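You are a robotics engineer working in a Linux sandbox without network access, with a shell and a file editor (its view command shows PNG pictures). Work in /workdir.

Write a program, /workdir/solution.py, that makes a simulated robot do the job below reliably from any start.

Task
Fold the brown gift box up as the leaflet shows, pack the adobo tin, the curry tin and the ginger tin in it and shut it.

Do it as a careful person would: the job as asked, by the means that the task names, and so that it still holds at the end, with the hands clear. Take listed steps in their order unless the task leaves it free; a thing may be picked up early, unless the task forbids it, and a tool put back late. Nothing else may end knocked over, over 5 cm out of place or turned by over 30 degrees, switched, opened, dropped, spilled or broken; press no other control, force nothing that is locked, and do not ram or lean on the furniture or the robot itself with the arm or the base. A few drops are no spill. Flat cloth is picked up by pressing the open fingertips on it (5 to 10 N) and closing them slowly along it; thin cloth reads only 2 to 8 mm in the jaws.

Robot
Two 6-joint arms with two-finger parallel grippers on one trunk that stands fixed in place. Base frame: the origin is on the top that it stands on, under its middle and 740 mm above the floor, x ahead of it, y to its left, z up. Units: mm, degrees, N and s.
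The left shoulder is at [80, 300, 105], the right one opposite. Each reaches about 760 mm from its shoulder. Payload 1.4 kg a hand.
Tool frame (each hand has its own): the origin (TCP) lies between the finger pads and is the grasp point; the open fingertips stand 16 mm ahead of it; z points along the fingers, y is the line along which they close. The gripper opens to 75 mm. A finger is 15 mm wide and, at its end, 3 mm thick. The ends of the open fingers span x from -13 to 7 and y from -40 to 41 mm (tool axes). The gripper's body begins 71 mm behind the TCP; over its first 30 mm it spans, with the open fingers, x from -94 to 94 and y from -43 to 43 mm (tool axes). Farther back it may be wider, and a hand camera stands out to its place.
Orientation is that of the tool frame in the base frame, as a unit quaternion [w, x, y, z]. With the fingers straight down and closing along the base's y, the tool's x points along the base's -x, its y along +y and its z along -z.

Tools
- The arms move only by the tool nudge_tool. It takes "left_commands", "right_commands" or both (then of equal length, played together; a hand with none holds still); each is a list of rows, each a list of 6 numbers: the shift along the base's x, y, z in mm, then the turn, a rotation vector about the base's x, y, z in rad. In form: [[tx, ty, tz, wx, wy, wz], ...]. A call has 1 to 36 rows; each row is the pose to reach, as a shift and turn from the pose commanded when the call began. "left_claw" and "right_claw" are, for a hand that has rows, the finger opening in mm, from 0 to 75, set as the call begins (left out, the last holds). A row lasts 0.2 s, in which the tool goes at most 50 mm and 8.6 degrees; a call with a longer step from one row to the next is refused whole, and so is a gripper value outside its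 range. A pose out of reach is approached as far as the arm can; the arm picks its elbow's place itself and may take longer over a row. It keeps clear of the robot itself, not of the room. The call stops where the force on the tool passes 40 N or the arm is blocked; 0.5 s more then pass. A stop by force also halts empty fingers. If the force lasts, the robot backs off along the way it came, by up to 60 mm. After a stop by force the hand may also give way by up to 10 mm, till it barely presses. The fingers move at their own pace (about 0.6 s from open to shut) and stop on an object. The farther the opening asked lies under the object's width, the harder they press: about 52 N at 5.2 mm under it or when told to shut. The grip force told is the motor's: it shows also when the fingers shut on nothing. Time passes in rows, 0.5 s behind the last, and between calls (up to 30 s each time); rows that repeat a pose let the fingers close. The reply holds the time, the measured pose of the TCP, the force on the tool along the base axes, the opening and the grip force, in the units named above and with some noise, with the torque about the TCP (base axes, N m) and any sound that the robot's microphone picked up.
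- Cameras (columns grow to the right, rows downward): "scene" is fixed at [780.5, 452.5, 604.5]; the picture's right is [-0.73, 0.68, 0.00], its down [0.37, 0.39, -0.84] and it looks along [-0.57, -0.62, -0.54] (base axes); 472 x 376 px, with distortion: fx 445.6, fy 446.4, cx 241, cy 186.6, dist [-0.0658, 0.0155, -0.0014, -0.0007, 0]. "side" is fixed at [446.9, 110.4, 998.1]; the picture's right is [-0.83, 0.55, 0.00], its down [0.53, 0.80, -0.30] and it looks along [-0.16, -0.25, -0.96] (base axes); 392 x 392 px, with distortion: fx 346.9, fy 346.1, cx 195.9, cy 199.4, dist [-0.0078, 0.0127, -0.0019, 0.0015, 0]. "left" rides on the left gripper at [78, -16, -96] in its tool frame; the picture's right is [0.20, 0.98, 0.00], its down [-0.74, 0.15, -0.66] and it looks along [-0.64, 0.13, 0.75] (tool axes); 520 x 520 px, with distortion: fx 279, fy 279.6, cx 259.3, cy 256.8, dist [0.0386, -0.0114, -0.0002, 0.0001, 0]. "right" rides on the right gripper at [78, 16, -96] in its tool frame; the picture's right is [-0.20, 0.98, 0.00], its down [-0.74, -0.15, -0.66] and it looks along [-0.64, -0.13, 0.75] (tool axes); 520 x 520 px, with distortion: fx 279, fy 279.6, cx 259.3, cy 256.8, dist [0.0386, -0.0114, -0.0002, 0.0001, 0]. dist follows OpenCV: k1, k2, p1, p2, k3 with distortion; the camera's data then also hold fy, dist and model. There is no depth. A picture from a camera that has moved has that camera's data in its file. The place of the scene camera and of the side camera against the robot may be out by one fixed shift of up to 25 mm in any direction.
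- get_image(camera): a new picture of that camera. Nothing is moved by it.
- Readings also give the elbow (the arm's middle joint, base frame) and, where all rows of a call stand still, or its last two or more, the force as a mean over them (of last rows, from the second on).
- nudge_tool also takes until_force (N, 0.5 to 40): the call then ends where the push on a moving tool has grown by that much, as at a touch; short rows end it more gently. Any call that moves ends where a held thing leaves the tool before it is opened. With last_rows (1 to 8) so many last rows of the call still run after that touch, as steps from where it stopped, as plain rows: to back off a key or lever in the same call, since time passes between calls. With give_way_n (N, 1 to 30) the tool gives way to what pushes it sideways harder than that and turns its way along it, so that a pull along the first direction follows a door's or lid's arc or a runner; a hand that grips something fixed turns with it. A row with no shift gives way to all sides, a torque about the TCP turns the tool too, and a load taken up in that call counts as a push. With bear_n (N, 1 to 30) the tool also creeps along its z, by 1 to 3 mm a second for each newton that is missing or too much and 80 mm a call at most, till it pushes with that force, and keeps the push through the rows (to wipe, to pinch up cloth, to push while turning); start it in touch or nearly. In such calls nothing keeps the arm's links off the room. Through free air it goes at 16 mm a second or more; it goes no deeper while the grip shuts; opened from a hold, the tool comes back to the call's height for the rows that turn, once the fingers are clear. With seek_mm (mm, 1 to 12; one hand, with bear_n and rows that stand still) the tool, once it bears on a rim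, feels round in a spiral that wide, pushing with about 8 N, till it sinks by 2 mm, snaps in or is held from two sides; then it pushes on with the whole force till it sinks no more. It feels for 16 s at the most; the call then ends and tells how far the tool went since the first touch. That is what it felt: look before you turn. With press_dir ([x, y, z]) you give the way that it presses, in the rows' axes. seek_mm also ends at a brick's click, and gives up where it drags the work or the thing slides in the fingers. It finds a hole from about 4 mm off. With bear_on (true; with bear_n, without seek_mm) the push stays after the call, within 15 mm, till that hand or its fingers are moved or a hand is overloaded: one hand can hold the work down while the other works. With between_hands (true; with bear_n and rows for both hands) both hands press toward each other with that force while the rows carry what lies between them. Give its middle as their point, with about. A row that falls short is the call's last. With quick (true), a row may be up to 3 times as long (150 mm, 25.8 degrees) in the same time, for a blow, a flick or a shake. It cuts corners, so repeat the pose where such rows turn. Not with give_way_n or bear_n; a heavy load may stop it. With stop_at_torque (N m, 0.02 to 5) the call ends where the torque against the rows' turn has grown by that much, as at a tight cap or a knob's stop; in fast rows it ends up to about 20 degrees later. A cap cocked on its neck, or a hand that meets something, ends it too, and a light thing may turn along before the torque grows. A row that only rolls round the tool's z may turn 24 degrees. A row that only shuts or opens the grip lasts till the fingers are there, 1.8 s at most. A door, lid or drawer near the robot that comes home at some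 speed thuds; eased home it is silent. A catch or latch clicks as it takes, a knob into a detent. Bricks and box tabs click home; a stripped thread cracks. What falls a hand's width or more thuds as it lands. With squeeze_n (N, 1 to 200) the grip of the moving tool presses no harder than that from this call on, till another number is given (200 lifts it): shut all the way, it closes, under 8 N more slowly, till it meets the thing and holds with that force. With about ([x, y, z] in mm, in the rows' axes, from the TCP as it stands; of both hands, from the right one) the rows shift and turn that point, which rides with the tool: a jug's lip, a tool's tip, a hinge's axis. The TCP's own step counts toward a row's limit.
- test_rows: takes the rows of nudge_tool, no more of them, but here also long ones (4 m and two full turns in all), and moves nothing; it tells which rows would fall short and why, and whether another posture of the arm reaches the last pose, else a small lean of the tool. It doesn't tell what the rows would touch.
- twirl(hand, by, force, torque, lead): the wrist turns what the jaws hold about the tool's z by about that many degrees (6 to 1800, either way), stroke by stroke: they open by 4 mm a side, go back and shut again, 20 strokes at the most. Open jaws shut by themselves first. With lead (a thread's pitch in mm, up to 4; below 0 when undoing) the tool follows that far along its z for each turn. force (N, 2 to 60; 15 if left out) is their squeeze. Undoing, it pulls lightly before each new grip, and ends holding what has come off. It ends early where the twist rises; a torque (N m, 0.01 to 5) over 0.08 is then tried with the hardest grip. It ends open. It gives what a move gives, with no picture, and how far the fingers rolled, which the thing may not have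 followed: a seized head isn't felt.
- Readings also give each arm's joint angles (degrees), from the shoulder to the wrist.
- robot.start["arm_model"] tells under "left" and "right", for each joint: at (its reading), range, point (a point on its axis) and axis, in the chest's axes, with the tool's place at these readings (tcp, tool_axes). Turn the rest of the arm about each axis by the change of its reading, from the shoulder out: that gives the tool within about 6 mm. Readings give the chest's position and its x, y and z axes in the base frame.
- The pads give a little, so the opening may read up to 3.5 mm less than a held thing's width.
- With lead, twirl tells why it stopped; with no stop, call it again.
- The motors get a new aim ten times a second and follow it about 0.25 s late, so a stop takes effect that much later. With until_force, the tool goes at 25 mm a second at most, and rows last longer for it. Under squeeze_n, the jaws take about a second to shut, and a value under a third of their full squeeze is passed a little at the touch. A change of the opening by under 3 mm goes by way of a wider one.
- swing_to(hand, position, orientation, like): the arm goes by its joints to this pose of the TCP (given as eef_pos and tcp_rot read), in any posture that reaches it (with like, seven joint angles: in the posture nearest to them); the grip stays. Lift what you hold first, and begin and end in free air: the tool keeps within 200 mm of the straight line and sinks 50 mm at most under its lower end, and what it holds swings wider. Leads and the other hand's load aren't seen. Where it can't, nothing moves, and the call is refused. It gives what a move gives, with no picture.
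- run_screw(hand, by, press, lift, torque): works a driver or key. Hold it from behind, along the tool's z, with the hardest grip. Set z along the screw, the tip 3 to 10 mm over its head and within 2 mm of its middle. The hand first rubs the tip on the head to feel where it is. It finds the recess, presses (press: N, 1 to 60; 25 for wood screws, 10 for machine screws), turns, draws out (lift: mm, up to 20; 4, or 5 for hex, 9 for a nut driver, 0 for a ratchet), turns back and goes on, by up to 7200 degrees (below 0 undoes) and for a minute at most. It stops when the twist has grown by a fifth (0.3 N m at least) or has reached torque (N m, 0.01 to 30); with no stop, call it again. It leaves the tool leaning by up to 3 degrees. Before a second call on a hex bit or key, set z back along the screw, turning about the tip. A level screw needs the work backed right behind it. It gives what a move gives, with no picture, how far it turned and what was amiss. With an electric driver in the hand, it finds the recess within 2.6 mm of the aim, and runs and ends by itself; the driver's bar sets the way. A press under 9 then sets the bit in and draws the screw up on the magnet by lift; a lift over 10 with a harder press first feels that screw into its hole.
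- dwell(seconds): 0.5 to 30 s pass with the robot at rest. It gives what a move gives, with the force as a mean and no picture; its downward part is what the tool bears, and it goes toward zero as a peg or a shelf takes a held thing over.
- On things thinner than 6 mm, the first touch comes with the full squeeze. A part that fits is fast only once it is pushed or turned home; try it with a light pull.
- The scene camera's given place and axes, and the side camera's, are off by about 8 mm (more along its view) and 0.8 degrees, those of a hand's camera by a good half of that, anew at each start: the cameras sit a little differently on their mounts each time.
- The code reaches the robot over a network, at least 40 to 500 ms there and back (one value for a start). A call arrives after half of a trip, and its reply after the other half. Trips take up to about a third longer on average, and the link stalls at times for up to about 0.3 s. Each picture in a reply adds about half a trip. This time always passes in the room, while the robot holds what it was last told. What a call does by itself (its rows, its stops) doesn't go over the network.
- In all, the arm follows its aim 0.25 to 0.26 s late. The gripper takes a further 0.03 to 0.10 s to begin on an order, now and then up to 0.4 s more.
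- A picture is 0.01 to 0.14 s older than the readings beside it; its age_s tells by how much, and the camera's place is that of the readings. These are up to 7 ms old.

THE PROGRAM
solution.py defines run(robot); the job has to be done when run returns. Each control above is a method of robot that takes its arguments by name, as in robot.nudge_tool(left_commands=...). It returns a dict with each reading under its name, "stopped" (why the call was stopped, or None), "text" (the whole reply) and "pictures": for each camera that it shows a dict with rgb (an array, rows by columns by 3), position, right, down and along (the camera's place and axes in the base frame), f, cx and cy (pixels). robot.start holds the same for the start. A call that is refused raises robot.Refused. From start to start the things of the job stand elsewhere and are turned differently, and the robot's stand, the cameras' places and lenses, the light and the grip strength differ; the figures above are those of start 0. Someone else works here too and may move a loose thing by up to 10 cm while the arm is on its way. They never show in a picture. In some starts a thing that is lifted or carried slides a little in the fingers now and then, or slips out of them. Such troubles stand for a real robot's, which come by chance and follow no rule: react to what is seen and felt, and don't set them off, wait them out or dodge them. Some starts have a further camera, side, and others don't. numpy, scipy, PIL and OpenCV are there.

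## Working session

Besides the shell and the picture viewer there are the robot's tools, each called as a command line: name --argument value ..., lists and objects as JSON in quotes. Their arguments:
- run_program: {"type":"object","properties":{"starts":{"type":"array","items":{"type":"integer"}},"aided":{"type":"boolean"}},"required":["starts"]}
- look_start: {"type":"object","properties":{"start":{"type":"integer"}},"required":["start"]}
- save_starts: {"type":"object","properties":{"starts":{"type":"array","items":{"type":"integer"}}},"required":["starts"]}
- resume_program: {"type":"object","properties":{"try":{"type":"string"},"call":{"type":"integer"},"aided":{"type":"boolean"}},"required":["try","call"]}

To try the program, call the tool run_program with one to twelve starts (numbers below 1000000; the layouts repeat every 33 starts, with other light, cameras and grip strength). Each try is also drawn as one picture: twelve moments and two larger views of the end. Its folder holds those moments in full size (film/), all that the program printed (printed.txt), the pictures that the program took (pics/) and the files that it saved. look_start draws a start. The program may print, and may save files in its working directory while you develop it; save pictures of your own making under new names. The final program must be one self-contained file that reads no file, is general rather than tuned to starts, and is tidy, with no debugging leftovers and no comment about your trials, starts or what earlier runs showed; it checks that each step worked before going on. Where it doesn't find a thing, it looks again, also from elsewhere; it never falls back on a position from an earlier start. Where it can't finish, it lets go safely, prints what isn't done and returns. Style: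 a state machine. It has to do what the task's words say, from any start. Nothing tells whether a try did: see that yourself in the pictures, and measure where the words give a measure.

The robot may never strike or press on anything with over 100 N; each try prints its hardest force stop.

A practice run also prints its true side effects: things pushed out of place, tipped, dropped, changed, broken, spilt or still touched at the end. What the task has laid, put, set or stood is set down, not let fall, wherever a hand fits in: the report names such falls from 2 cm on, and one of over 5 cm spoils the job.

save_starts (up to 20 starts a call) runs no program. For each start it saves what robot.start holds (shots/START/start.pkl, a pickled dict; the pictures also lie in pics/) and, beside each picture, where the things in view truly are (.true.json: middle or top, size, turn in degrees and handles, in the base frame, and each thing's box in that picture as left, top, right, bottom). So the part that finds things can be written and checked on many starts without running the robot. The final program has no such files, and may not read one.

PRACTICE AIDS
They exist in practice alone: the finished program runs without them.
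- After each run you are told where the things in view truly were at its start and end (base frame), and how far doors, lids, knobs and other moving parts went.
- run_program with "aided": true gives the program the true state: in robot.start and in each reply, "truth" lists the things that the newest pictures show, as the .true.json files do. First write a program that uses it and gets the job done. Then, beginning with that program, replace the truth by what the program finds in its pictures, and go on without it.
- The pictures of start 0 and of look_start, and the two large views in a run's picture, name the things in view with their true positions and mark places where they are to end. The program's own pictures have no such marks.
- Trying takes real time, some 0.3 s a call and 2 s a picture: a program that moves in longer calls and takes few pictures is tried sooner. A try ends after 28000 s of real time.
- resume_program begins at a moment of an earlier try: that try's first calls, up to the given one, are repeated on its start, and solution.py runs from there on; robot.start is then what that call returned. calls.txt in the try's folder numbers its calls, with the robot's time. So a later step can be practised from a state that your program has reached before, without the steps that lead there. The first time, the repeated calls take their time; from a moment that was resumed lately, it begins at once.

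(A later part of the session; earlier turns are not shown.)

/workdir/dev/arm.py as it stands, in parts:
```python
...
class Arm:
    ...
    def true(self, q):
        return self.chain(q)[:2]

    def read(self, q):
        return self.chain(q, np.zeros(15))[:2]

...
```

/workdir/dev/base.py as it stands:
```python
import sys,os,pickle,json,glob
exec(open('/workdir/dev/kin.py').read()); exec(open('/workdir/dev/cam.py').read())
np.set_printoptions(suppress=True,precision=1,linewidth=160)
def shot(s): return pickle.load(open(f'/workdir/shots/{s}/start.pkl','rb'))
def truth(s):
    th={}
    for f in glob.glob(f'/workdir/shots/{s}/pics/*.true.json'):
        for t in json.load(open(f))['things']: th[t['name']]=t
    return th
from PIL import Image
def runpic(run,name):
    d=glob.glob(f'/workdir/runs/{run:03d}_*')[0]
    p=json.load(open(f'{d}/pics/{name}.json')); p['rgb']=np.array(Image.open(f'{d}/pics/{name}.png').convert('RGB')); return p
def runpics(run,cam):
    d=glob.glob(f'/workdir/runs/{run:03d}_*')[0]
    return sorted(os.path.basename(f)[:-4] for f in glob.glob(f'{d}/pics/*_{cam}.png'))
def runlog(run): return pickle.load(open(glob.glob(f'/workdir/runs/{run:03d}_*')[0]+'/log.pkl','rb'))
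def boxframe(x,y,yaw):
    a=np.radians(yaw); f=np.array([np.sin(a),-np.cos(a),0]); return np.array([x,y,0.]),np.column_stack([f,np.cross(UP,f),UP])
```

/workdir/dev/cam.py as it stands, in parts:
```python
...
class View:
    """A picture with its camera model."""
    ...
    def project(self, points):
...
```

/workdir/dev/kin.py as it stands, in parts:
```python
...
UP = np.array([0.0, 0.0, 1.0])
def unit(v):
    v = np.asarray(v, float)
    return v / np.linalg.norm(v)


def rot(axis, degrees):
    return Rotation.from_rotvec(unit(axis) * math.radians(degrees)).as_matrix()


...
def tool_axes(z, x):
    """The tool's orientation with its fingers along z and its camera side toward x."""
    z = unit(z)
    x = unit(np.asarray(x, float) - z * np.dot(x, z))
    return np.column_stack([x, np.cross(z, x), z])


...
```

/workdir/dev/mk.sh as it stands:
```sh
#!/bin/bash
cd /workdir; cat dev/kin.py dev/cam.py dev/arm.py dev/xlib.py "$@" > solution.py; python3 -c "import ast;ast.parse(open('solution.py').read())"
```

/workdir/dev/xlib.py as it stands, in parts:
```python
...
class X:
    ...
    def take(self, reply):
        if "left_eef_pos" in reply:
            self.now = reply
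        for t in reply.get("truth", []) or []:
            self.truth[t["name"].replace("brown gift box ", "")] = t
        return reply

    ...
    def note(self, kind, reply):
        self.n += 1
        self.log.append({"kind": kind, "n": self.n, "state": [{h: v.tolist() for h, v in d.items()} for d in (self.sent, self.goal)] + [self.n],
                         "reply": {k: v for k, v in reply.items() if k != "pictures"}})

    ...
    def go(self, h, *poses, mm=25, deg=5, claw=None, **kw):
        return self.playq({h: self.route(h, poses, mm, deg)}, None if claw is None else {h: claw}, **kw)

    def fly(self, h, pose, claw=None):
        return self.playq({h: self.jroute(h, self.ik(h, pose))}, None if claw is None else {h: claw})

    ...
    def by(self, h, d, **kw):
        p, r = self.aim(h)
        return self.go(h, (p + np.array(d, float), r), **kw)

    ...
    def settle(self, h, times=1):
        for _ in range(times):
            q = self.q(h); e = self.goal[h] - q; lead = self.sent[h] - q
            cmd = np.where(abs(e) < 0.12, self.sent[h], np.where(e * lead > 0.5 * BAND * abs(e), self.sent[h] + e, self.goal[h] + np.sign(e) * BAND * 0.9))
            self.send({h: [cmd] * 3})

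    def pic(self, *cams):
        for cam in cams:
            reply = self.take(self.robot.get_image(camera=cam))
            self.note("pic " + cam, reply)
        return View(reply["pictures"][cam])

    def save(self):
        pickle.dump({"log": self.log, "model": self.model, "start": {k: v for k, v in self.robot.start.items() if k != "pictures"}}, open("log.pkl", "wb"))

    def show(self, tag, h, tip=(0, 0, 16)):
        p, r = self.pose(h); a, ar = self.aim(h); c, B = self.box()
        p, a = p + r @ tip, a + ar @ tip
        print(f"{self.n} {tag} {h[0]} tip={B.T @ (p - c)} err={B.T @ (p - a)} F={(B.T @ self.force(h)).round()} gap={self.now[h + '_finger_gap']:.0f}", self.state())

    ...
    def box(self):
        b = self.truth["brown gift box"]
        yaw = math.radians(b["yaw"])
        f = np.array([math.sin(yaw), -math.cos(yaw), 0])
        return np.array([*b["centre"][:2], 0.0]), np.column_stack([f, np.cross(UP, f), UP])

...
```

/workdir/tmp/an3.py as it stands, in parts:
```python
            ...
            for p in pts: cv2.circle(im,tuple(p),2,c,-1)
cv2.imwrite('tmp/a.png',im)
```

```bash
cd /workdir && ls start0/pics runs/011_start24 && cat runs/011_start24/printed.txt | tail -40; python3 -c "
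import json
d=json.load(open('shots/24/pics/000_scene.true.json'))
for t in d['things']: print(t)
" | cut -c1-600
```

```text
runs/011_start24:
calls.txt
film
film.png
log.pkl
pics
printed.txt
solution.py

start0/pics:
000_left.json
000_left.png
000_right.json
000_right.png
000_scene.json
000_scene.png
000_side.json
000_side.png
9 in r tip=[ -88.9 -158.7    2.5] err=[ -0.9 -20.7  -1.5] F=[-3. -7. -1.] gap=0 box 325,6,2 y112 t0 
10 quick r tip=[ -88.2 -141.6   43.1] err=[ -0.2 -36.6  -1.9] F=[ 0. -8.  6.] gap=0 box 325,6,2 y112 t0 lbe=44
11   off r tip=[ -88.3 -171.    53.9] err=[-0.3 -1.   3.9] F=[-2.  2. -3.] gap=0 box 325,6,2 y112 t0 lbe=19
15 under r tip=[ 106.2 -156.6  -10.9] err=[ 4.2 -6.6 -0.9] F=[ 7. -3.  0.] gap=0 box 325,5,2 y112 t0 lbe=19
17 fold r tip=[ 105.2 -155.4    7.5] err=[  3.2 -10.4  -7.5] F=[ 0. -2. -4.] gap=0 box 325,5,2 y112 t0 lbe=19 lfe=14
18   off r tip=[ 104.7 -159.3   -8.6] err=[ 2.7 -7.3 -0.6] F=[ 2. -2.  2.] gap=0 box 325,5,2 y112 t0 lbe=19 lfe=1
19 fold r tip=[ 104.6 -150.6   24.6] err=[  2.6 -10.6  -5.4] F=[-1. -2. -3.] gap=0 box 325,5,2 y112 t0 lbe=19 lfe=29
20   off r tip=[ 104.1 -159.3   -6.8] err=[ 2.1 -7.3  1.2] F=[-0. -1.  2.] gap=0 box 325,5,2 y112 t0 lbe=19
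21 fold r tip=[ 104.4 -141.7   35.3] err=[  2.4 -16.7  -4.7] F=[-1. -3. -2.] gap=0 box 325,5,2 y112 t0 lbe=19 lfe=41
22   off r tip=[ 103.3 -158.6   -7.2] err=[ 1.3 -6.6  0.8] F=[ 1. -0.  4.] gap=0 box 325,5,2 y112 t0 lbe=19 lfe=11
23 fold r tip=[ 103.9 -109.4   40.9] err=[ 1.9 -5.4  0.9] F=[-1. -1. -3.] gap=0 box 325,5,2 y112 t0 lbe=19 lfe=77
24   off r tip=[  99.5 -149.8    4.1] err=[-2.5  2.2 12.1] F=[-1. -2. 10.] gap=0 box 325,5,2 y112 t0 lbe=19 lfe=38
25 fold r tip=[106.1 -88.1  36.8] err=[ 5.  -8.5 -1.2] F=[ 3. -1. -1.] gap=0 box 326,5,2 y112 t0 lbe=19 lfe=114
26   off r tip=[ 100.8 -150.     4.5] err=[-1.2  2.  12.5] F=[-0. -1.  9.] gap=0 box 326,5,2 y112 t0 lbe=19 lfe=58
27 fold r tip=[104.2 -66.1  20.8] err=[ 2.2 -6.1 -1.2] F=[ 5. -2.  1.] gap=0 box 326,5,2 y112 t0 lbe=19 lfe=160
28   off r tip=[ 105.2 -152.3   -4.2] err=[ 3.2 -0.3  3.8] F=[1. 1. 3.] gap=0 box 326,5,2 y112 t0 lbe=19 lfe=84
29 10s r tip=[ 104.2 -152.8   -5.7] err=[ 3.1 -1.2  2.3] F=[-0.  1.  3.] gap=0 box 327,5,2 y112 t0 lbe=19 lfe=84
30 40s r tip=[ 105.1 -152.7   -7.6] err=[ 3.7 -2.   0.4] F=[-1.  0.  3.] gap=0 box 327,4,2 y112 t0 lbe=19 lfe=84
{'name': 'brown gift box', 'centre': [325.0, 6.0, 2.0], 'size': [206.0, 128.0, 3.0], 'yaw': 112.0, 'tilt': 0, 'foot_top_z': [0.0, 3.0], 'box': [183, 154, 267, 226]}
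{'name': 'adobo tin', 'centre': [277.0, 308.0, 17.0], 'size': [51.0, 51.0, 18.0], 'yaw': 20.0, 'tilt': 0, 'foot_top_z': [8.0, 26.0], 'box': [274, 264, 296, 288]}
{'name': 'brown gift box inside', 'top': [321.0, 4.0, 3.0], 'size': [162.0, 101.0], 'yaw': 112.0}
{'name': 'curry tin', 'centre': [234.0, 385.0, 17.0], 'size': [51.0, 51.0, 18.0], 'yaw': 29.0, 'tilt': 0, 'foot_top_z': [8.0, 26.0], 'box': [304, 288, 328, 312]}
{'name': 'ginger tin', 'centre': [192.0, 462.0, 17.0], 'size': [51.0, 51.0, 18.0], 'yaw': 38.0, 'tilt': 0, 'foot_top_z': [8.0, 26.0], 'box': [336, 312, 361, 337]}
{'name': 'brown gift box left inner wall', 'centre': [401.0, -187.0, 2.0], 'handles': [[410.0, -209.0, 2.0]], 'moves': 'turns', 'axis': [-0.93, -0.37, 0.0], 'pivot': [389.0, -157.0, 2.0], 'now': 0.0, 'shut_open': [90.0, 0.0], 'box': [158, 131, 203, 162]}
{'name': 'brown gift box left wall top', 'centre': [388.0, -154.0, 2.0], 'moves': 'turns', 'axis': [-0.93, -0.37, 0.0], 'pivot': [387.0, -151.0, 2.0], 'now': 0.0, 'shut_open': [90.0, 0.0], 'box': [169, 142, 204, 164]}
{'name': 'brown gift box left outer wall', 'centre': [375.0, -121.0, 2.0], 'moves': 'turns', 'axis': [-0.93, -0.37, 0.0], 'pivot': [363.0, -90.0, 2.0], 'now': 0.0, 'shut_open': [90.0, 0.0], 'box': [169, 142, 218, 177]}
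{'name': 'brown gift box left back ear', 'centre': [284.0, -149.0, 2.0], 'handles': [[296.0, -169.0, 2.0]], 'moves': 'turns', 'axis': [-0.93, -0.37, 0.0], 'pivot': [271.0, -123.0, 2.0], 'now': 0.0, 'shut_open': [90.0, 0.0], 'box': [208, 136, 235, 154]}
{'name': 'brown gift box left front ear', 'centre': [461.0, -79.0, 2.0], 'handles': [[466.0, -102.0, 2.0]], 'moves': 'turns', 'axis': [-0.93, -0.37, 0.0], 'pivot': [452.0, -51.0, 2.0], 'now': -0.0, 'shut_open': [90.0, 0.0], 'box': [158, 167, 183, 190]}
{'name': 'white tin board', 'centre': [234.0, 385.0, 4.0], 'size': [90.0, 270.0, 8.0], 'yaw': 29.0, 'tilt': 0, 'foot_top_z': [0.0, 8.0], 'box': [258, 254, 376, 358]}
{'name': 'brown gift box left lid wing', 'centre': [189.0, -173.0, 2.0], 'handles': [[185.0, -200.0, 2.0]], 'moves': 'turns', 'axis': [-0.93, -0.37, 0.0], 'pivot': [182.0, -150.0, 2.0], 'now': 0.0, 'shut_open': [90.0, 0.0], 'box': [236, 120, 266, 145]}
{'name': 'brown gift box back wall', 'centre': [235.0, -30.0, 2.0], 'moves': 'turns', 'axis': [-0.37, 0.93, 0.0], 'pivot': [265.0, -18.0, 2.0], 'now': -0.0, 'shut_open': [90.0, 0.0], 'box': [219, 144, 284, 197]}
{'name': 'brown gift box front wall', 'centre': [414.0, 41.0, 2.0], 'moves': 'turns', 'axis': [0.37, -0.93, 0.0], 'pivot': [384.0, 29.0, 2.0], 'now': 0.0, 'shut_open': [90.0, 0.0], 'box': [165, 178, 231, 239]}
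{'name': 'brown gift box lid', 'centre': [147.0, -65.0, 2.0], 'moves': 'turns', 'axis': [-0.37, 0.93, 0.0], 'pivot': [205.0, -42.0, 2.0], 'now': -0.0, 'shut_open': [90.0, 0.0], 'box': [238, 126, 312, 182]}
{'name': 'brown gift box tuck flap', 'centre': [62.0, -99.0, 2.0], 'handles': [[42.0, -106.0, 2.0]], 'moves': 'turns', 'axis': [-0.37, 0.93, 0.0], 'pivot': [89.0, -88.0, 2.0], 'now': -0.0, 'shut_open': [90.0, 0.0], 'box': [270, 120, 315, 159]}
```

View /workdir/start0/pics/000_scene.png

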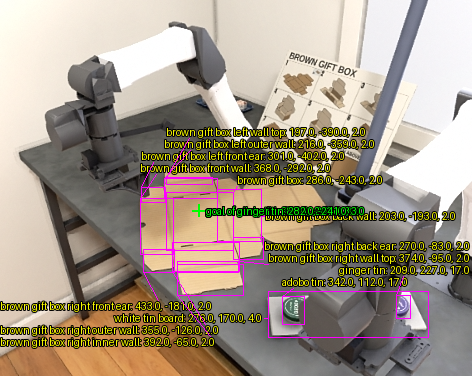

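```bash
cd /workdir && ls tmp pics runs; cat tmp/fit0.py
```

```text
pics:

runs:
003_start0
004_start24
005_start24
006_start24
007_start24
008_start24
009_start24
010_start24
011_start24

tmp:
a.png
an1.py
an2.py
an3.py
b.png
fit0.pkl
fit0.py
fit1.pkl
fit1.py
fit2.py
m_scene0.png
m_scene1.png
m_side0.png
m_side1.png
up.py
exec(open('dev/base.py').read())
from scipy.ndimage import map_coordinates
from scipy.optimize import least_squares
half=[(117.5,0),(120.7,7.8),(128.5,11),(128.5,100),(126.5,100),(125,135),(110,160),(66,160),None,(60,176),(60,236),(45,236),(45,239),(19,239),(19,236),(-19,236),(-19,239),(-45,239),(-45,236),(-60,236),(-60,176),None,(-66,160),(-110,160),(-125,135),(-126.5,104),None,(-131,100),(-136,112),(-148,127),(-165,140),(-185,148),(-227,148),(-248,94),None,(-256,88),(-294,88),(-306,83),(-312,70),(-312,0)]
def samples(step=4):
    P=[];N=[]
    polys=[half]+[[(s*32+a,96+b) for a,b in ((13,2),(13,-2),(-13,-2),(-13,2),(13,2))] for s in (1,-1)]
    for poly in polys:
      for a,b in zip(poly,poly[1:]):
        if a is None or b is None: continue
        a=np.array(a,float);b=np.array(b,float);L=np.linalg.norm(b-a);n=max(1,int(L/step))
        t=(b-a)/L; nrm=np.array([t[1],-t[0]])
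        for i in range(n):
            p=a+(b-a)*(i+.5)/n
            for s in (1,-1): P.append([p[0],s*p[1],3]);N.append([nrm[0],s*nrm[1],0])
    return np.array(P),np.array(N)
def card(rgb):
    r,g,b=cv2.GaussianBlur(rgb.astype(np.float32),(0,0),0.7).transpose(2,0,1)+8
    a=np.log(r/g); c=np.log(g/b)
    return np.clip((c-0.1)/0.12,0,1)*np.clip((0.9*c+0.03-a)/0.06,0,1)*np.clip((r-50)/40,0,1)
def fit(pic,c,B,mask,P,N):
    v=View(pic); img=card(v.rgb); p0,R0=v.place.copy(),v.axes.copy()
    W=P@B.T+c; NW=N@B.T; x=np.zeros(6)
    def setx(x):
        v.place=p0+x[:3]; v.axes=Rotation.from_rotvec(x[3:]).as_matrix()@R0
    for rng in (45,35,25,18,12,8,5,4,3,3):
        setx(x); px=v.project(W); n=v.project(W+NW*.5)-px; t=v.project(W+np.cross(UP,NW)*.5)-px
        t/=np.linalg.norm(t,axis=1)[:,None]+1e-9; nn=np.c_[t[:,1],-t[:,0]]; nn*=np.sign((nn*n).sum(1))[:,None]
        # far side edges show the top rim, near side edges the lower rim
        ok=((W-v.place)@v.axes[:,2]>40)&(px.min(1)>3)&(px.max(1)<516)
        s=np.arange(-rng-4,rng+4.1,.5); Q=px[:,None]+nn[:,None]*s[None,:,None]
        pr=map_coordinates(img,[Q[...,1],Q[...,0]],order=1,cval=np.nan); mk=map_coordinates(mask.astype(float),[Q[...,1],Q[...,0]],order=1,cval=1)>0
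        pr[mk]=np.nan
        k=np.r_[np.ones(4),0,-np.ones(4)]/4
        g=np.nan_to_num(np.array([np.correlate(a,k,'same') for a in pr]),nan=0)*np.exp(-.5*(s/rng/1.2)**2)
        i=g.argmax(1); ok&=g.max(1)>.45; tgt=px+nn*s[i][:,None]
        def res(x):
            setx(x); return np.r_[((v.project(W[ok])-tgt[ok])*nn[ok]).sum(1),x[:3]/20*max(1,rng/4),x[3:]/.08*max(1,rng/4)]
        x=least_squares(res,x,loss='cauchy',f_scale=max(.7,rng/5),x_scale=[1,1,1,.004,.004,.004]).x
    r=res(x)[:-6]; setx(x)
    return v,x,(abs(r)<1.2).sum(),ok.sum()
if __name__=='__main__':
    c,B=boxframe(325,6,112); P,N=samples(); out={}
    for h in ('right','left'):
        names=runpics(6,h)[1:]; pics=[runpic(6,n) for n in names]
        mask=cv2.dilate((np.max([card(p['rgb']) for p in pics],0)<.3).astype(np.uint8),np.ones((7,7)))
        for n,p in zip(names,pics):
            v,x,g,t=fit(p,c,B,mask,P,N); out[n]=(v.place,v.axes,g,t)
            R0=View(p).axes
            print(n,g,t,x[:3],np.degrees(x[3:]),'| cam',R0.T@x[:3],R0.T@np.degrees(x[3:]))
        out[h]=mask
    pickle.dump(out,open('tmp/fit0.pkl','wb'))
```

```bash
cd /workdir && cat > tmp/lay.py <<'EOF'
exec(open('dev/base.py').read())
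tiles=[]
for s in range(33):
    st=shot(s); v=View(st['pictures']['side']); t=truth(s)
    # top view: x up, y left ; 5 mm/px
    xs=np.arange(620,-380,-5.); ys=np.arange(850,-750,-5.)
    G=np.stack(np.broadcast_arrays(xs[:,None],ys[None,:],0*xs[:,None]),-1)
    px=v.project(G).astype(np.float32)
    im=cv2.remap(v.rgb,px[...,0],px[...,1],cv2.INTER_LINEAR)
    to=lambda p:(int((850-p[1])/5),int((620-p[0])/5))
    for b in((60,300),(60,-300),(0,0)): cv2.circle(im,to(b),10,(255,0,0),1)
    cv2.putText(im,str(s),(3,14),0,.5,(255,255,0),1)
    tiles.append(im)
tiles+= [tiles[0]*0]*2
Image.fromarray(np.vstack([np.hstack(tiles[i:i+5]) for i in range(0,35,5)])).save('tmp/a.png')
EOF
python3 tmp/lay.py
```

```text
(no output)
```

View /workdir/tmp/a.png

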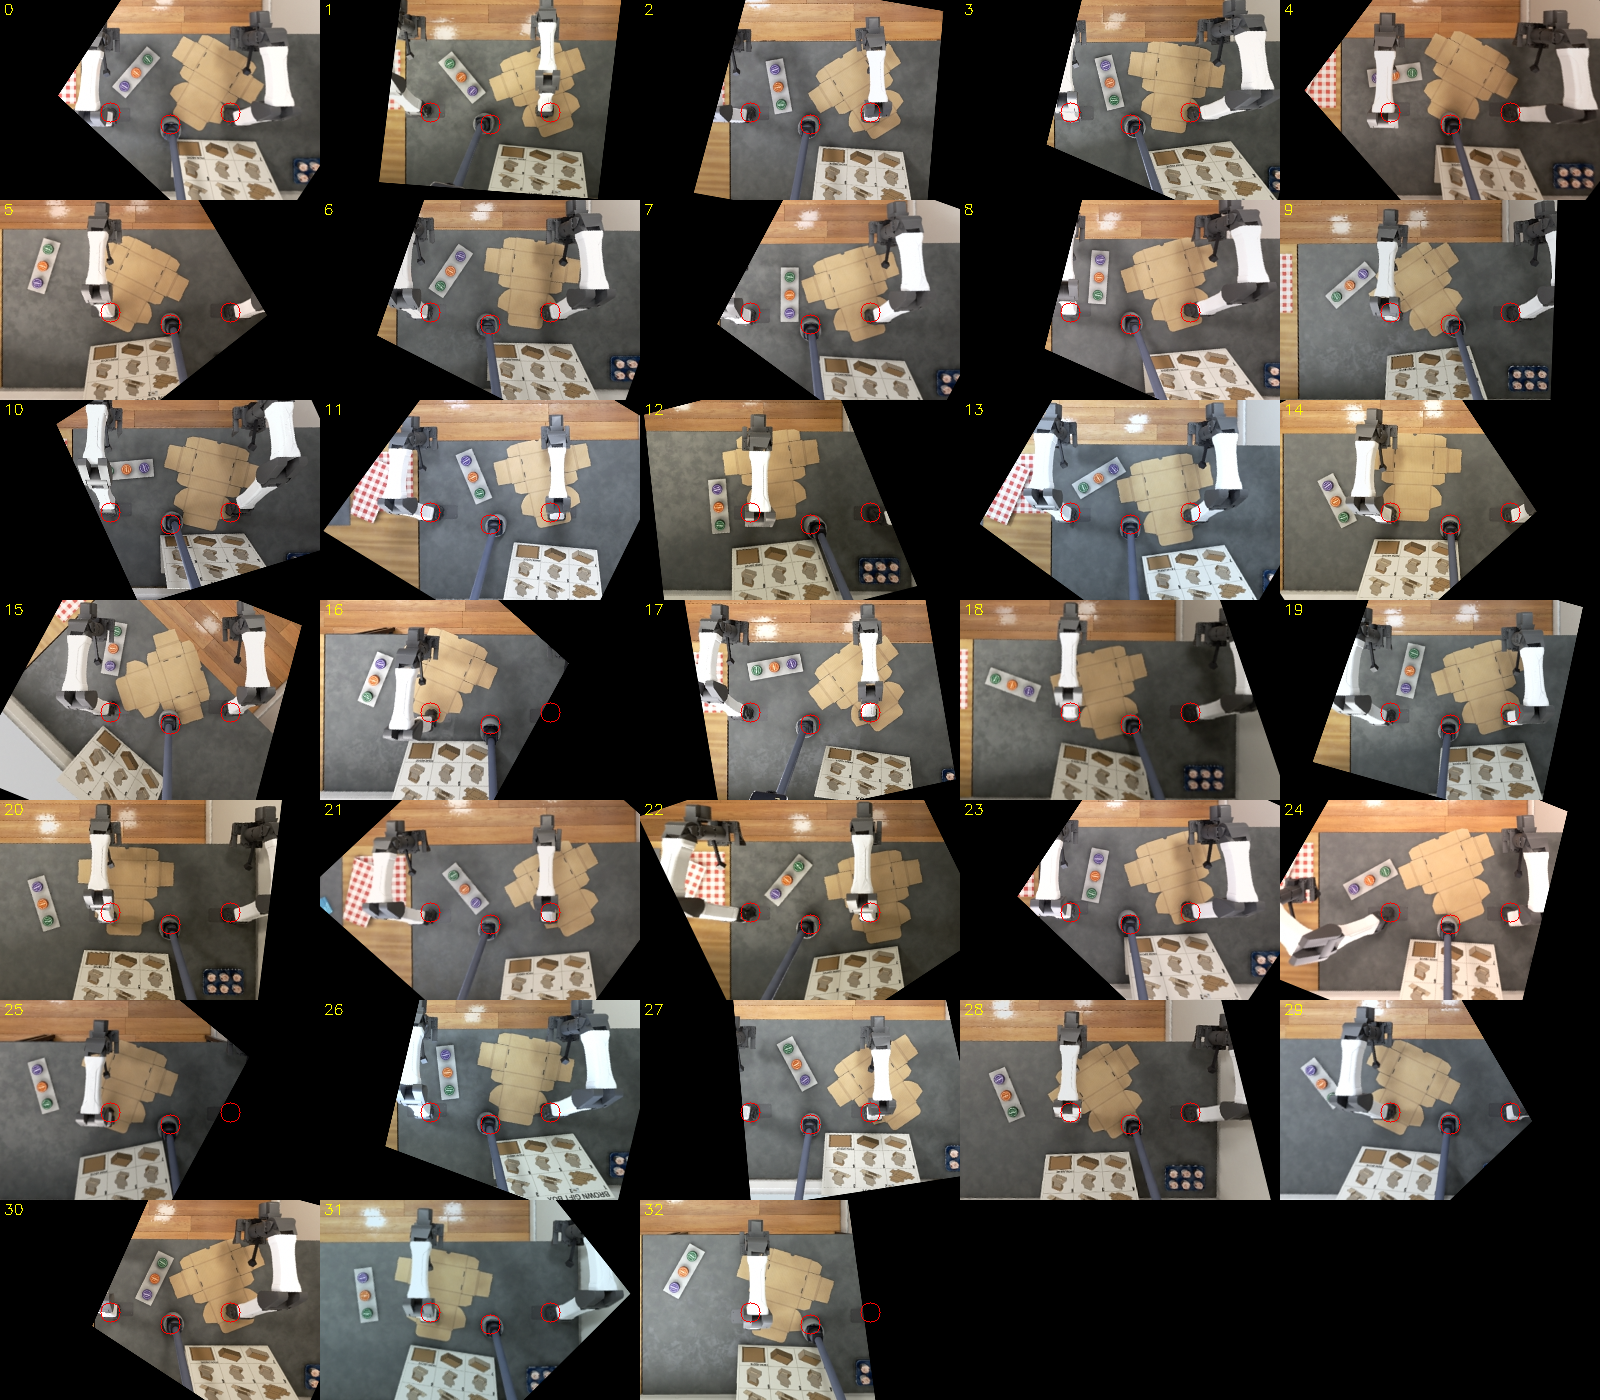

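```bash
cd /workdir
cat > dev/e8.py <<'EOF'

def main(x):
    c, B = x.box(); f, u = B[:, 0], B[:, 1]
    P = lambda a, b, z: c + B @ [a, b, z]
    p = P(0, 30, 100); rad = unit((p - [60, 300, 0]) * [1, 1, 0])
    Rl = tool_axes(-UP + 0.4 * rad, -rad)
    L = lambda z: (P(0, 50, z) - Rl @ [0, 0, 16], Rl)
    x.fly("left", L(90), claw=0); x.go("left", L(15))
    x.go("left", L(-20), mm=8)
    tip = np.array([0, 0, 16.]); out = 0.45; F = 102
    def T(a, b, z, tilt=8):
        t = math.radians(tilt)
        Rr = tool_axes(u * math.sin(t) - UP * math.cos(t) + out * f, -f)
        return x.P(a, b, z) - Rr @ tip, Rr
    def S(tag): x.show(tag, "right", tip)
    D = lambda s: x.note("d", x.take(x.robot.dwell(seconds=s)))
    x.fly("right", T(F, -180, 40, 20), claw=0); x.go("right", T(F, -178, -10, 20), mm=10); x.pic("right")
    x.go("right", T(F, -150, -10, 20), mm=5)
    x.go("right", T(F, -150, 10, 20), T(F, -125, 40, 25), T(F, -95, 40, 25), mm=10); S("fold")
    for wait in (0, 0, 30, 90):
        x.go("right", T(F, -95, 40, 25), mm=10)
        for _ in range(wait // 30): D(30)
        S(f"held {wait}")
        x.go("right", T(F, -160, 20, 20), mm=10); S("  off")
    x.go("right", T(F, -175, 70, 20), T(F, -110, 70, 10), T(F, -110, 30, 0), T(F, -130, 20, 0), T(F, -140, 3, 0), mm=10); S("back")
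    x.go("right", T(F, -140, 50, 0), mm=10); S("  off")
    x.go("right", T(F + 10, -145, 3, 0), T(F + 10, -140, -25, 0), mm=8); S("neg")
    x.go("right", T(F, -140, 50, 0), mm=10); S("  off")
EOF
dev/mk.sh dev/e8.py
```

```text
(no output)
```

run_program --starts '[24]' --aided true

```text
start 24: the program ran to its end; ended at 175 s after 24 calls; force stops 0; side effects: gift box is still touched; picture: runs/012_start24/film.png
truly, at the start (base frame, mm): brown gift box middle [325.0, 6.0, 2.0], turned 112.0 degrees; adobo tin middle [277.0, 308.0, 17.0], turned 20.0 degrees; brown gift box inside top [321.0, 4.0, 3.0], turned 112.0 degrees; curry tin middle [234.0, 385.0, 17.0], turned 29.0 degrees; ginger tin middle [192.0, 462.0, 17.0], turned 38.0 degrees; brown gift box left inner wall middle [401.0, -187.0, 2.0], turned to 0.0 degrees (shut 90.0, open 0.0); brown gift box left wall top middle [388.0, -154.0, 2.0], turned to 0.0 degrees (shut 90.0, open 0.0); brown gift box left outer wall middle [375.0, -121.0, 2.0], turned to 0.0 degrees (shut 90.0, open 0.0); brown gift box left back ear middle [284.0, -149.0, 2.0], turned to 0.0 degrees (shut 90.0, open 0.0); brown gift box left front ear middle [461.0, -79.0, 2.0], turned to -0.0 degrees (shut 90.0, open 0.0); white tin board middle [234.0, 385.0, 4.0], turned 29.0 degrees; brown gift box left lid wing middle [189.0, -173.0, 2.0], turned to 0.0 degrees (shut 90.0, open 0.0); brown gift box back wall middle [235.0, -30.0, 2.0], turned to -0.0 degrees (shut 90.0, open 0.0); brown gift box front wall middle [414.0, 41.0, 2.0], turned to 0.0 degrees (shut 90.0, open 0.0); brown gift box lid middle [147.0, -65.0, 2.0], turned to -0.0 degrees (shut 90.0, open 0.0); brown gift box tuck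 flap middle [62.0, -99.0, 2.0], turned to -0.0 degrees (shut 90.0, open 0.0)
truly, at the end (base frame, mm): brown gift box middle [328.0, 3.0, 2.0], turned 112.0 degrees; adobo tin middle [277.0, 308.0, 17.0], turned 20.0 degrees; brown gift box inside top [324.0, 1.0, 3.0], turned 112.0 degrees; curry tin middle [234.0, 385.0, 17.0], turned 29.0 degrees; ginger tin middle [192.0, 462.0, 17.0], turned 38.0 degrees; brown gift box left front ear middle [464.0, -80.0, 9.0], turned to 15.9 degrees (shut 90.0, open 0.0); brown gift box right outer wall middle [277.0, 129.0, 2.0], turned to 0.0 degrees (shut 90.0, open 0.0); brown gift box left outer wall middle [379.0, -123.0, 2.0], turned to 0.0 degrees (shut 90.0, open 0.0); brown gift box back wall middle [238.0, -33.0, 2.0], turned to 0.0 degrees (shut 90.0, open 0.0); brown gift box left wall top middle [392.0, -156.0, 2.0], turned to -0.0 degrees (shut 90.0, open 0.0); brown gift box right wall top middle [264.0, 162.0, 2.0], turned to -0.0 degrees (shut 90.0, open 0.0); brown gift box right back ear middle [191.0, 87.0, 2.0], turned to 0.0 degrees (shut 90.0, open 0.0); brown gift box front wall middle [417.0, 39.0, 2.0], turned to 0.0 degrees (shut 90.0, open 0.0); brown gift box right front ear middle [368.0, 158.0, 2.0], turned to 0.0 degrees (shut 90.0, open 0.0); brown gift box left inner wall middle [405.0, -189.0, 2.0], turned to -0.0 degrees (shut 90.0, open 0.0); brown gift box right inner wall middle [250.0, 195.0, 2.0], turned to -0.0 degrees (shut 90.0, open 0.0)
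truly, parts that move: brown gift box left inner wall turns from 90 (shut) to 0 (open) degrees: 0 at the start, 0 to 0 on the way, -0 at the end; brown gift box left wall top turns from 90 (shut) to 0 (open) degrees: 0 at the start, 0 to 0 on the way, -0 at the end; brown gift box left outer wall turns from 90 (shut) to 0 (open) degrees: 0 at the start, 0 to 0 on the way, 0 at the end; brown gift box left back ear turns from 90 (shut) to 0 (open) degrees: 0 at the start, 0 to 0 on the way, 0 at the end; brown gift box left front ear turns from 90 (shut) to 0 (open) degrees: -0 at the start, -0.1 to 98.9 on the way, 15.9 at the end; brown gift box left lid wing turns from 90 (shut) to 0 (open) degrees: 0 at the start, 0 to 0 on the way, 0 at the end; brown gift box back wall turns from 90 (shut) to 0 (open) degrees: -0 at the start, -0 to -0 on the way, 0 at the end; brown gift box front wall turns from 90 (shut) to 0 (open) degrees: 0 at the start, 0 to 0 on the way, 0 at the end
8 fold r tip=[ 104.6 -102.9   40. ] err=[ 2.6 -7.9 -0. ] F=[ 3. -2.  1.] gap=0 box 325,6,2 y112 t0 lfe=86
9 held 0 r tip=[ 104.1 -102.9   39.4] err=[ 2.1 -7.9 -0.6] F=[ 3. -3.  1.] gap=0 box 325,6,2 y112 t0 lfe=87
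10   off r tip=[  99.7 -159.7   18.1] err=[-2.7 -0.6 -1.9] F=[-1.  1.  1.] gap=0 box 325,5,2 y112 t0 lfe=46
11 held 0 r tip=[  99.9 -101.8   32.4] err=[-2.1 -6.8 -7.6] F=[ 4. -2. -2.] gap=0 box 325,5,2 y112 t0 lfe=87
12   off r tip=[  97.5 -161.4   15.3] err=[-4.5 -1.4 -4.7] F=[-5. -0.  0.] gap=0 box 325,5,2 y112 t0 lfe=47
14 held 30 r tip=[ 99.3 -99.   34.8] err=[-1.8 -4.4 -5.2] F=[ 2. -2. -2.] gap=0 box 326,5,2 y112 t0 lfe=94
15   off r tip=[  98.1 -159.5   17. ] err=[-3.9  0.5 -3. ] F=[-6.  2. -1.] gap=0 box 326,5,2 y112 t0 lfe=54
19 held 90 r tip=[105.9 -93.9  44.8] err=[ 5.  -1.5  4.8] F=[ 2. -1. -1.] gap=0 box 328,3,2 y112 t0 lfe=99
20   off r tip=[ 107.6 -160.4   26.1] err=[ 5.6 -0.4  6.1] F=[-2.  1.  2.] gap=0 box 328,3,2 y112 t0 lfe=58
21 back r tip=[ 100.8 -137.     7.4] err=[-1.2  3.   4.4] F=[0. 1. 4.] gap=0 box 328,3,2 y112 t0 
22   off r tip=[ 100.2 -137.9   45.2] err=[-1.8  2.1 -4.8] F=[-1.  0. -3.] gap=0 box 328,3,2 y112 t0 lfe=18
23 neg r tip=[ 107.9 -139.4    5. ] err=[-4.1  0.6 30. ] F=[-3. -1. 19.] gap=0 box 328,3,2 y112 t0 
24   off r tip=[  99.6 -139.6   45.7] err=[-2.4  0.4 -4.3] F=[ 0. -1. -3.] gap=0 box 328,3,2 y112 t0 lfe=16
```

```bash
cd /workdir
ls runs/011_start24/pics | tr '\n' ' '; python3 - <<'EOF'
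from PIL import Image
import glob
fs=sorted(glob.glob('/workdir/runs/011_start24/pics/*_right.png'))[-3:]
im=Image.new('RGB',(1560,520))
for i,f in enumerate(fs): im.paste(Image.open(f),(520*i,0))
im.save('/workdir/tmp/a.png')
EOF
```

```text
000_left.json 000_left.png 000_right.json 000_right.png 000_scene.json 000_scene.png 000_side.json 000_side.png 010_right.json 010_right.png 018_right.json 018_right.png 020_right.json 020_right.png 043_right.json 043_right.png 044_scene.json 044_scene.png 
```

View /workdir/tmp/a.png

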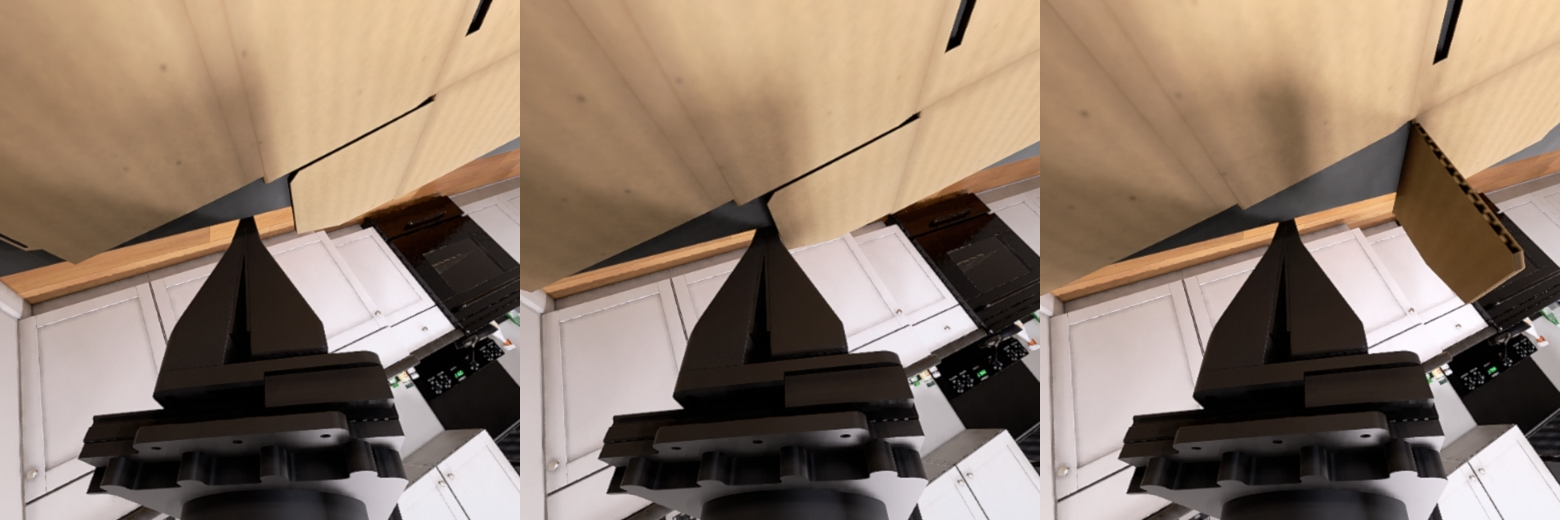

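```bash
cd /workdir && cat > dev/e9.py <<'EOF'

TIP = np.array([0, 0, 16.])
def frame(c, deg):
    return np.array([c[0], c[1], 0.]), rot(UP, deg)

def main(x):
    c, B = x.box(); f, u = B[:, 0], B[:, 1]
    R0 = tool_axes(-UP, -f)
    loc = np.array([-20, -20, 0.])
    def D(c, B, z):
        R = tool_axes(-UP, -B[:, 0])
        return c + B @ loc + UP * z - R @ TIP, R
    x.fly("right", D(c, B, 60), claw=75); x.go("right", D(c, B, 8)); x.go("right", D(c, B, -10), mm=6); x.show("press", "right")
    c1, B1 = frame((360, -150), 0)
    x.go("right", D(c1, B1, -10), mm=12, deg=3); x.pic("side"); x.show("dragged", "right")
    x.go("right", D(c1, B1, 60)); x.pic("side"); x.show("up", "right")
EOF
dev/mk.sh dev/e9.py
```

```text
(no output)
```

run_program --starts '[24]' --aided true

```text
start 24: the program ran to its end; ended at 12 s after 7 calls; force stops 0; side effects: none; picture: runs/013_start24/film.png
truly, at the start (base frame, mm): brown gift box middle [325.0, 6.0, 2.0], turned 112.0 degrees; adobo tin middle [277.0, 308.0, 17.0], turned 20.0 degrees; brown gift box inside top [321.0, 4.0, 3.0], turned 112.0 degrees; curry tin middle [234.0, 385.0, 17.0], turned 29.0 degrees; ginger tin middle [192.0, 462.0, 17.0], turned 38.0 degrees; brown gift box left inner wall middle [401.0, -187.0, 2.0], turned to 0.0 degrees (shut 90.0, open 0.0); brown gift box left wall top middle [388.0, -154.0, 2.0], turned to 0.0 degrees (shut 90.0, open 0.0); brown gift box left outer wall middle [375.0, -121.0, 2.0], turned to 0.0 degrees (shut 90.0, open 0.0); brown gift box left back ear middle [284.0, -149.0, 2.0], turned to 0.0 degrees (shut 90.0, open 0.0); brown gift box left front ear middle [461.0, -79.0, 2.0], turned to -0.0 degrees (shut 90.0, open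 0.0); white tin board middle [234.0, 385.0, 4.0], turned 29.0 degrees; brown gift box left lid wing middle [189.0, -173.0, 2.0], turned to 0.0 degrees (shut 90.0, open 0.0); brown gift box back wall middle [235.0, -30.0, 2.0], turned to -0.0 degrees (shut 90.0, open 0.0); brown gift box front wall middle [414.0, 41.0, 2.0], turned to 0.0 degrees (shut 90.0, open 0.0); brown gift box lid middle [147.0, -65.0, 2.0], turned to -0.0 degrees (shut 90.0, open 0.0); brown gift box tuck flap middle [62.0, -99.0, 2.0], turned to -0.0 degrees (shut 90.0, open 0.0)
truly, at the end (base frame, mm): brown gift box middle [343.0, -95.0, 2.0], turned 104.0 degrees; adobo tin middle [277.0, 308.0, 17.0], turned 20.0 degrees; brown gift box inside top [339.0, -96.0, 3.0], turned 104.0 degrees; curry tin middle [234.0, 385.0, 17.0], turned 29.0 degrees; ginger tin middle [192.0, 462.0, 17.0], turned 38.0 degrees; brown gift box left outer wall middle [377.0, -226.0, 2.0], turned to 0.0 degrees (shut 90.0, open 0.0); brown gift box left back ear middle [283.0, -243.0, 2.0], turned to 0.0 degrees (shut 90.0, open 0.0); brown gift box back wall middle [250.0, -119.0, 2.0], turned to 0.0 degrees (shut 90.0, open 0.0); brown gift box left wall top middle [386.0, -261.0, 2.0], turned to 0.0 degrees (shut 90.0, open 0.0); brown gift box left front ear middle [467.0, -196.0, 2.0], turned to 0.0 degrees (shut 90.0, open 0.0); brown gift box left inner wall middle [395.0, -295.0, 2.0], turned to 0.0 degrees (shut 90.0, open 0.0); brown gift box front wall middle [436.0, -71.0, 2.0], turned to 0.1 degrees (shut 90.0, open 0.0); brown gift box left lid wing middle [186.0, -255.0, 2.0], turned to 0.0 degrees (shut 90.0, open 0.0); brown gift box lid middle [158.0, -142.0, 2.0], turned to -0.0 degrees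 (shut 90.0, open 0.0); brown gift box right outer wall middle [309.0, 37.0, 2.0], turned to 0.0 degrees (shut 90.0, open 0.0); brown gift box right back ear middle [219.0, 6.0, 2.0], turned to 0.0 degrees (shut 90.0, open 0.0)
truly, parts that move: brown gift box left inner wall turns from 90 (shut) to 0 (open) degrees: 0 at the start, 0 to 0 on the way, 0 at the end; brown gift box left wall top turns from 90 (shut) to 0 (open) degrees: 0 at the start, 0 to 0 on the way, 0 at the end; brown gift box left outer wall turns from 90 (shut) to 0 (open) degrees: 0 at the start, 0 to 0 on the way, 0 at the end; brown gift box left back ear turns from 90 (shut) to 0 (open) degrees: 0 at the start, 0 to 0 on the way, 0 at the end; brown gift box left front ear turns from 90 (shut) to 0 (open) degrees: -0 at the start, -0 to -0 on the way, 0 at the end; brown gift box left lid wing turns from 90 (shut) to 0 (open) degrees: 0 at the start, 0 to 0 on the way, 0 at the end; brown gift box back wall turns from 90 (shut) to 0 (open) degrees: -0 at the start, -0 to -0 on the way, 0 at the end; brown gift box front wall turns from 90 (shut) to 0 (open) degrees: 0 at the start, 0 to 0.1 on the way, 0.1 at the end
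3 press r tip=[-21.8 -18.5   4.4] err=[-1.8  1.5 14.4] F=[ 3.  1. 12.] gap=75 box 325,6,2 y112 t0 
5 dragged r tip=[-10.5 -51.6   8.4] err=[12.6 22.9 18.4] F=[ 4.  5. 11.] gap=74 box 343,-92,2 y105 t0 
7 up r tip=[-22.4 -70.5  59.9] err=[-1.4  1.5 -0.1] F=[ 1.  1. -2.] gap=75 box 343,-95,2 y104 t0
```

```bash
cd /workdir && ls runs/013_start24/film runs/013_start24/pics; python3 - <<'EOF'
from PIL import Image
import glob
fs=sorted(glob.glob('/workdir/runs/013_start24/pics/*_side.png'))
im=Image.new('RGB',(1500,500))
for i,f in enumerate(fs):
    a=Image.open(f); print(a.size); im.paste(a.resize((500,int(500*a.size[1]/a.size[0]))),(500*i,0))
im.save('/workdir/tmp/a.png')
EOF
```

```text
runs/013_start24/film:
00_0s.png
01_0s.png
02_7s.png
03_7s.png
04_7s.png
05_7s.png
06_12s.png
07_12s.png
08_12s.png
09_12s.png
10_12s.png
11_12s.png

runs/013_start24/pics:
000_left.json
000_left.png
000_right.json
000_right.png
000_scene.json
000_scene.png
000_side.json
000_side.png
006_side.json
006_side.png
009_side.json
009_side.png
(392, 392)
(392, 392)
(392, 392)
```

View /workdir/runs/013_start24/film.png

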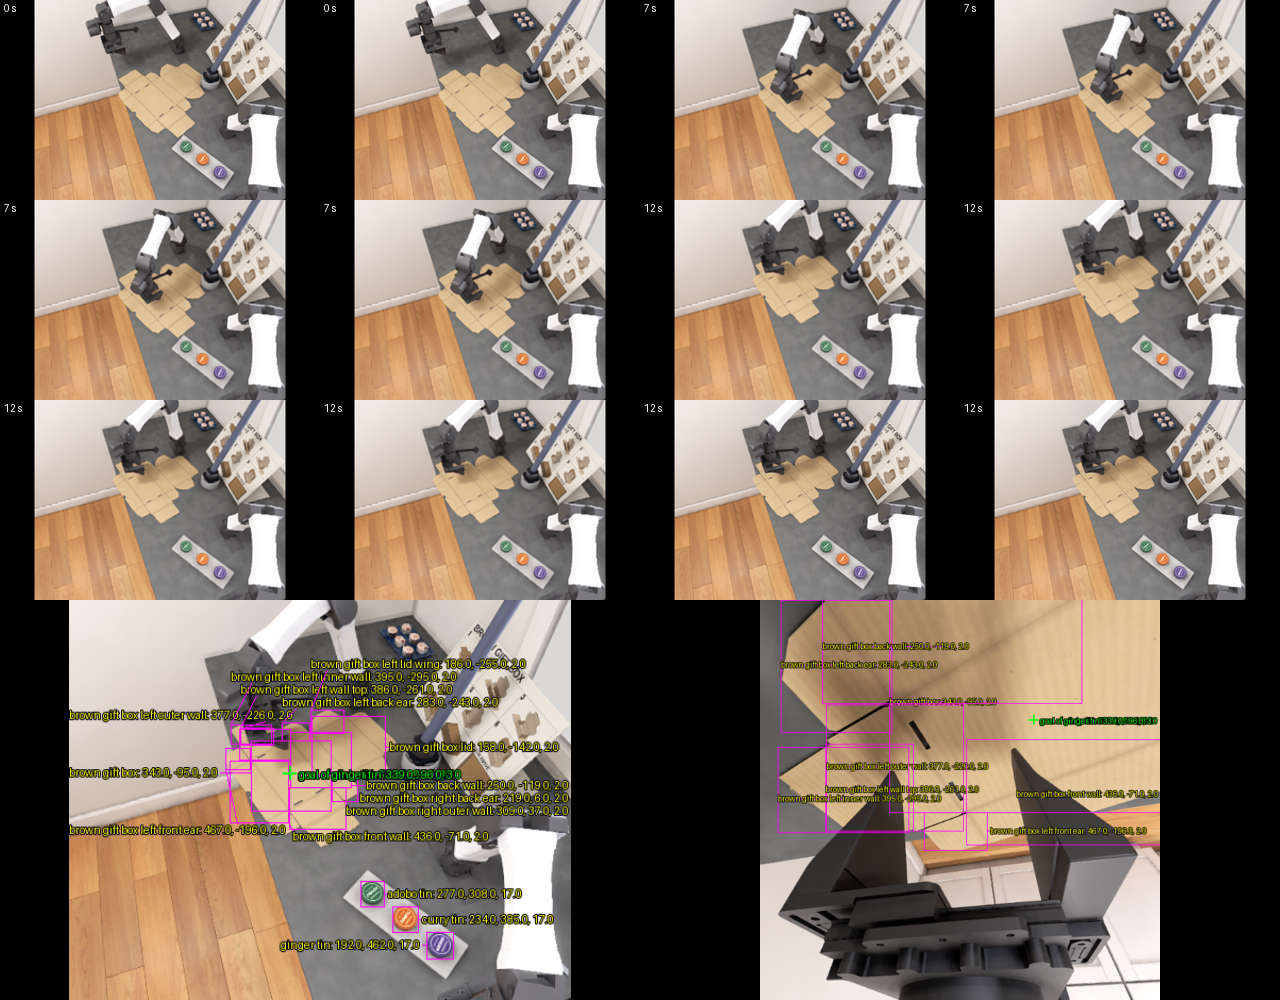

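```bash
cd /workdir && cat > dev/e9.py <<'EOF'

TIP = np.array([0, 0, 16.])

def main(x):
    def drag(loc, d, z, mm, claw):
        c, B = x.box(); R = tool_axes(-UP, [-1, 0, 0]); p = x.P(*loc, 0) - R @ TIP
        x.fly("right", (p + UP * 40, R), claw=claw); x.go("right", (p + UP * 8, R)); x.go("right", (p + UP * z, R), mm=6); x.pic("right"); x.show("press", "right")
        x.go("right", (p + UP * z + d, R), mm=mm); x.pic("right"); x.show("dragged", "right")
        x.by("right", [0, 0, 50])
    drag((0, -20), np.array([15, -60, 0]), -8, 4, 0)
    drag((0, -20), np.array([15, -60, 0]), -8, 25, 0)
    drag((60, -20), np.array([15, -60, 0]), -2, 10, 0)
    x.pic("side")
    c, B = x.box(); f, u = B[:, 0], B[:, 1]
    R = tool_axes(-UP, -f); p = x.P(10, -80, 0) - R @ TIP
    x.fly("right", (p + UP * 40, R), claw=0); x.go("right", (p + UP * 8, R)); x.go("right", (p - UP * 18, R), mm=6)
    def T(a, b, z, tilt=0):
        t = math.radians(tilt)
        Rr = tool_axes(-u * math.sin(t) - UP * math.cos(t), f)
        return x.P(a, b, z) - Rr @ TIP, Rr
    def S(tag): x.pic("side"); x.show(tag, "left")
    F = -205
    x.fly("left", T(F, 158, 80), claw=0)
    x.go("left", T(F, 158, 12)); x.settle("left")
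    x.go("left", T(F, 158, -1), mm=3); x.pic("left")
    x.go("left", T(F, 128, 1), mm=5); S("in")
    x.go("left", T(F, 128, 18), T(F, 115, 36, 10), T(F, 95, 45, 20), mm=15); S("quick")
    x.go("left", T(F, 170, 50, 10), mm=15); S("  off")
EOF
dev/mk.sh dev/e9.py
```

```text
(no output)
```

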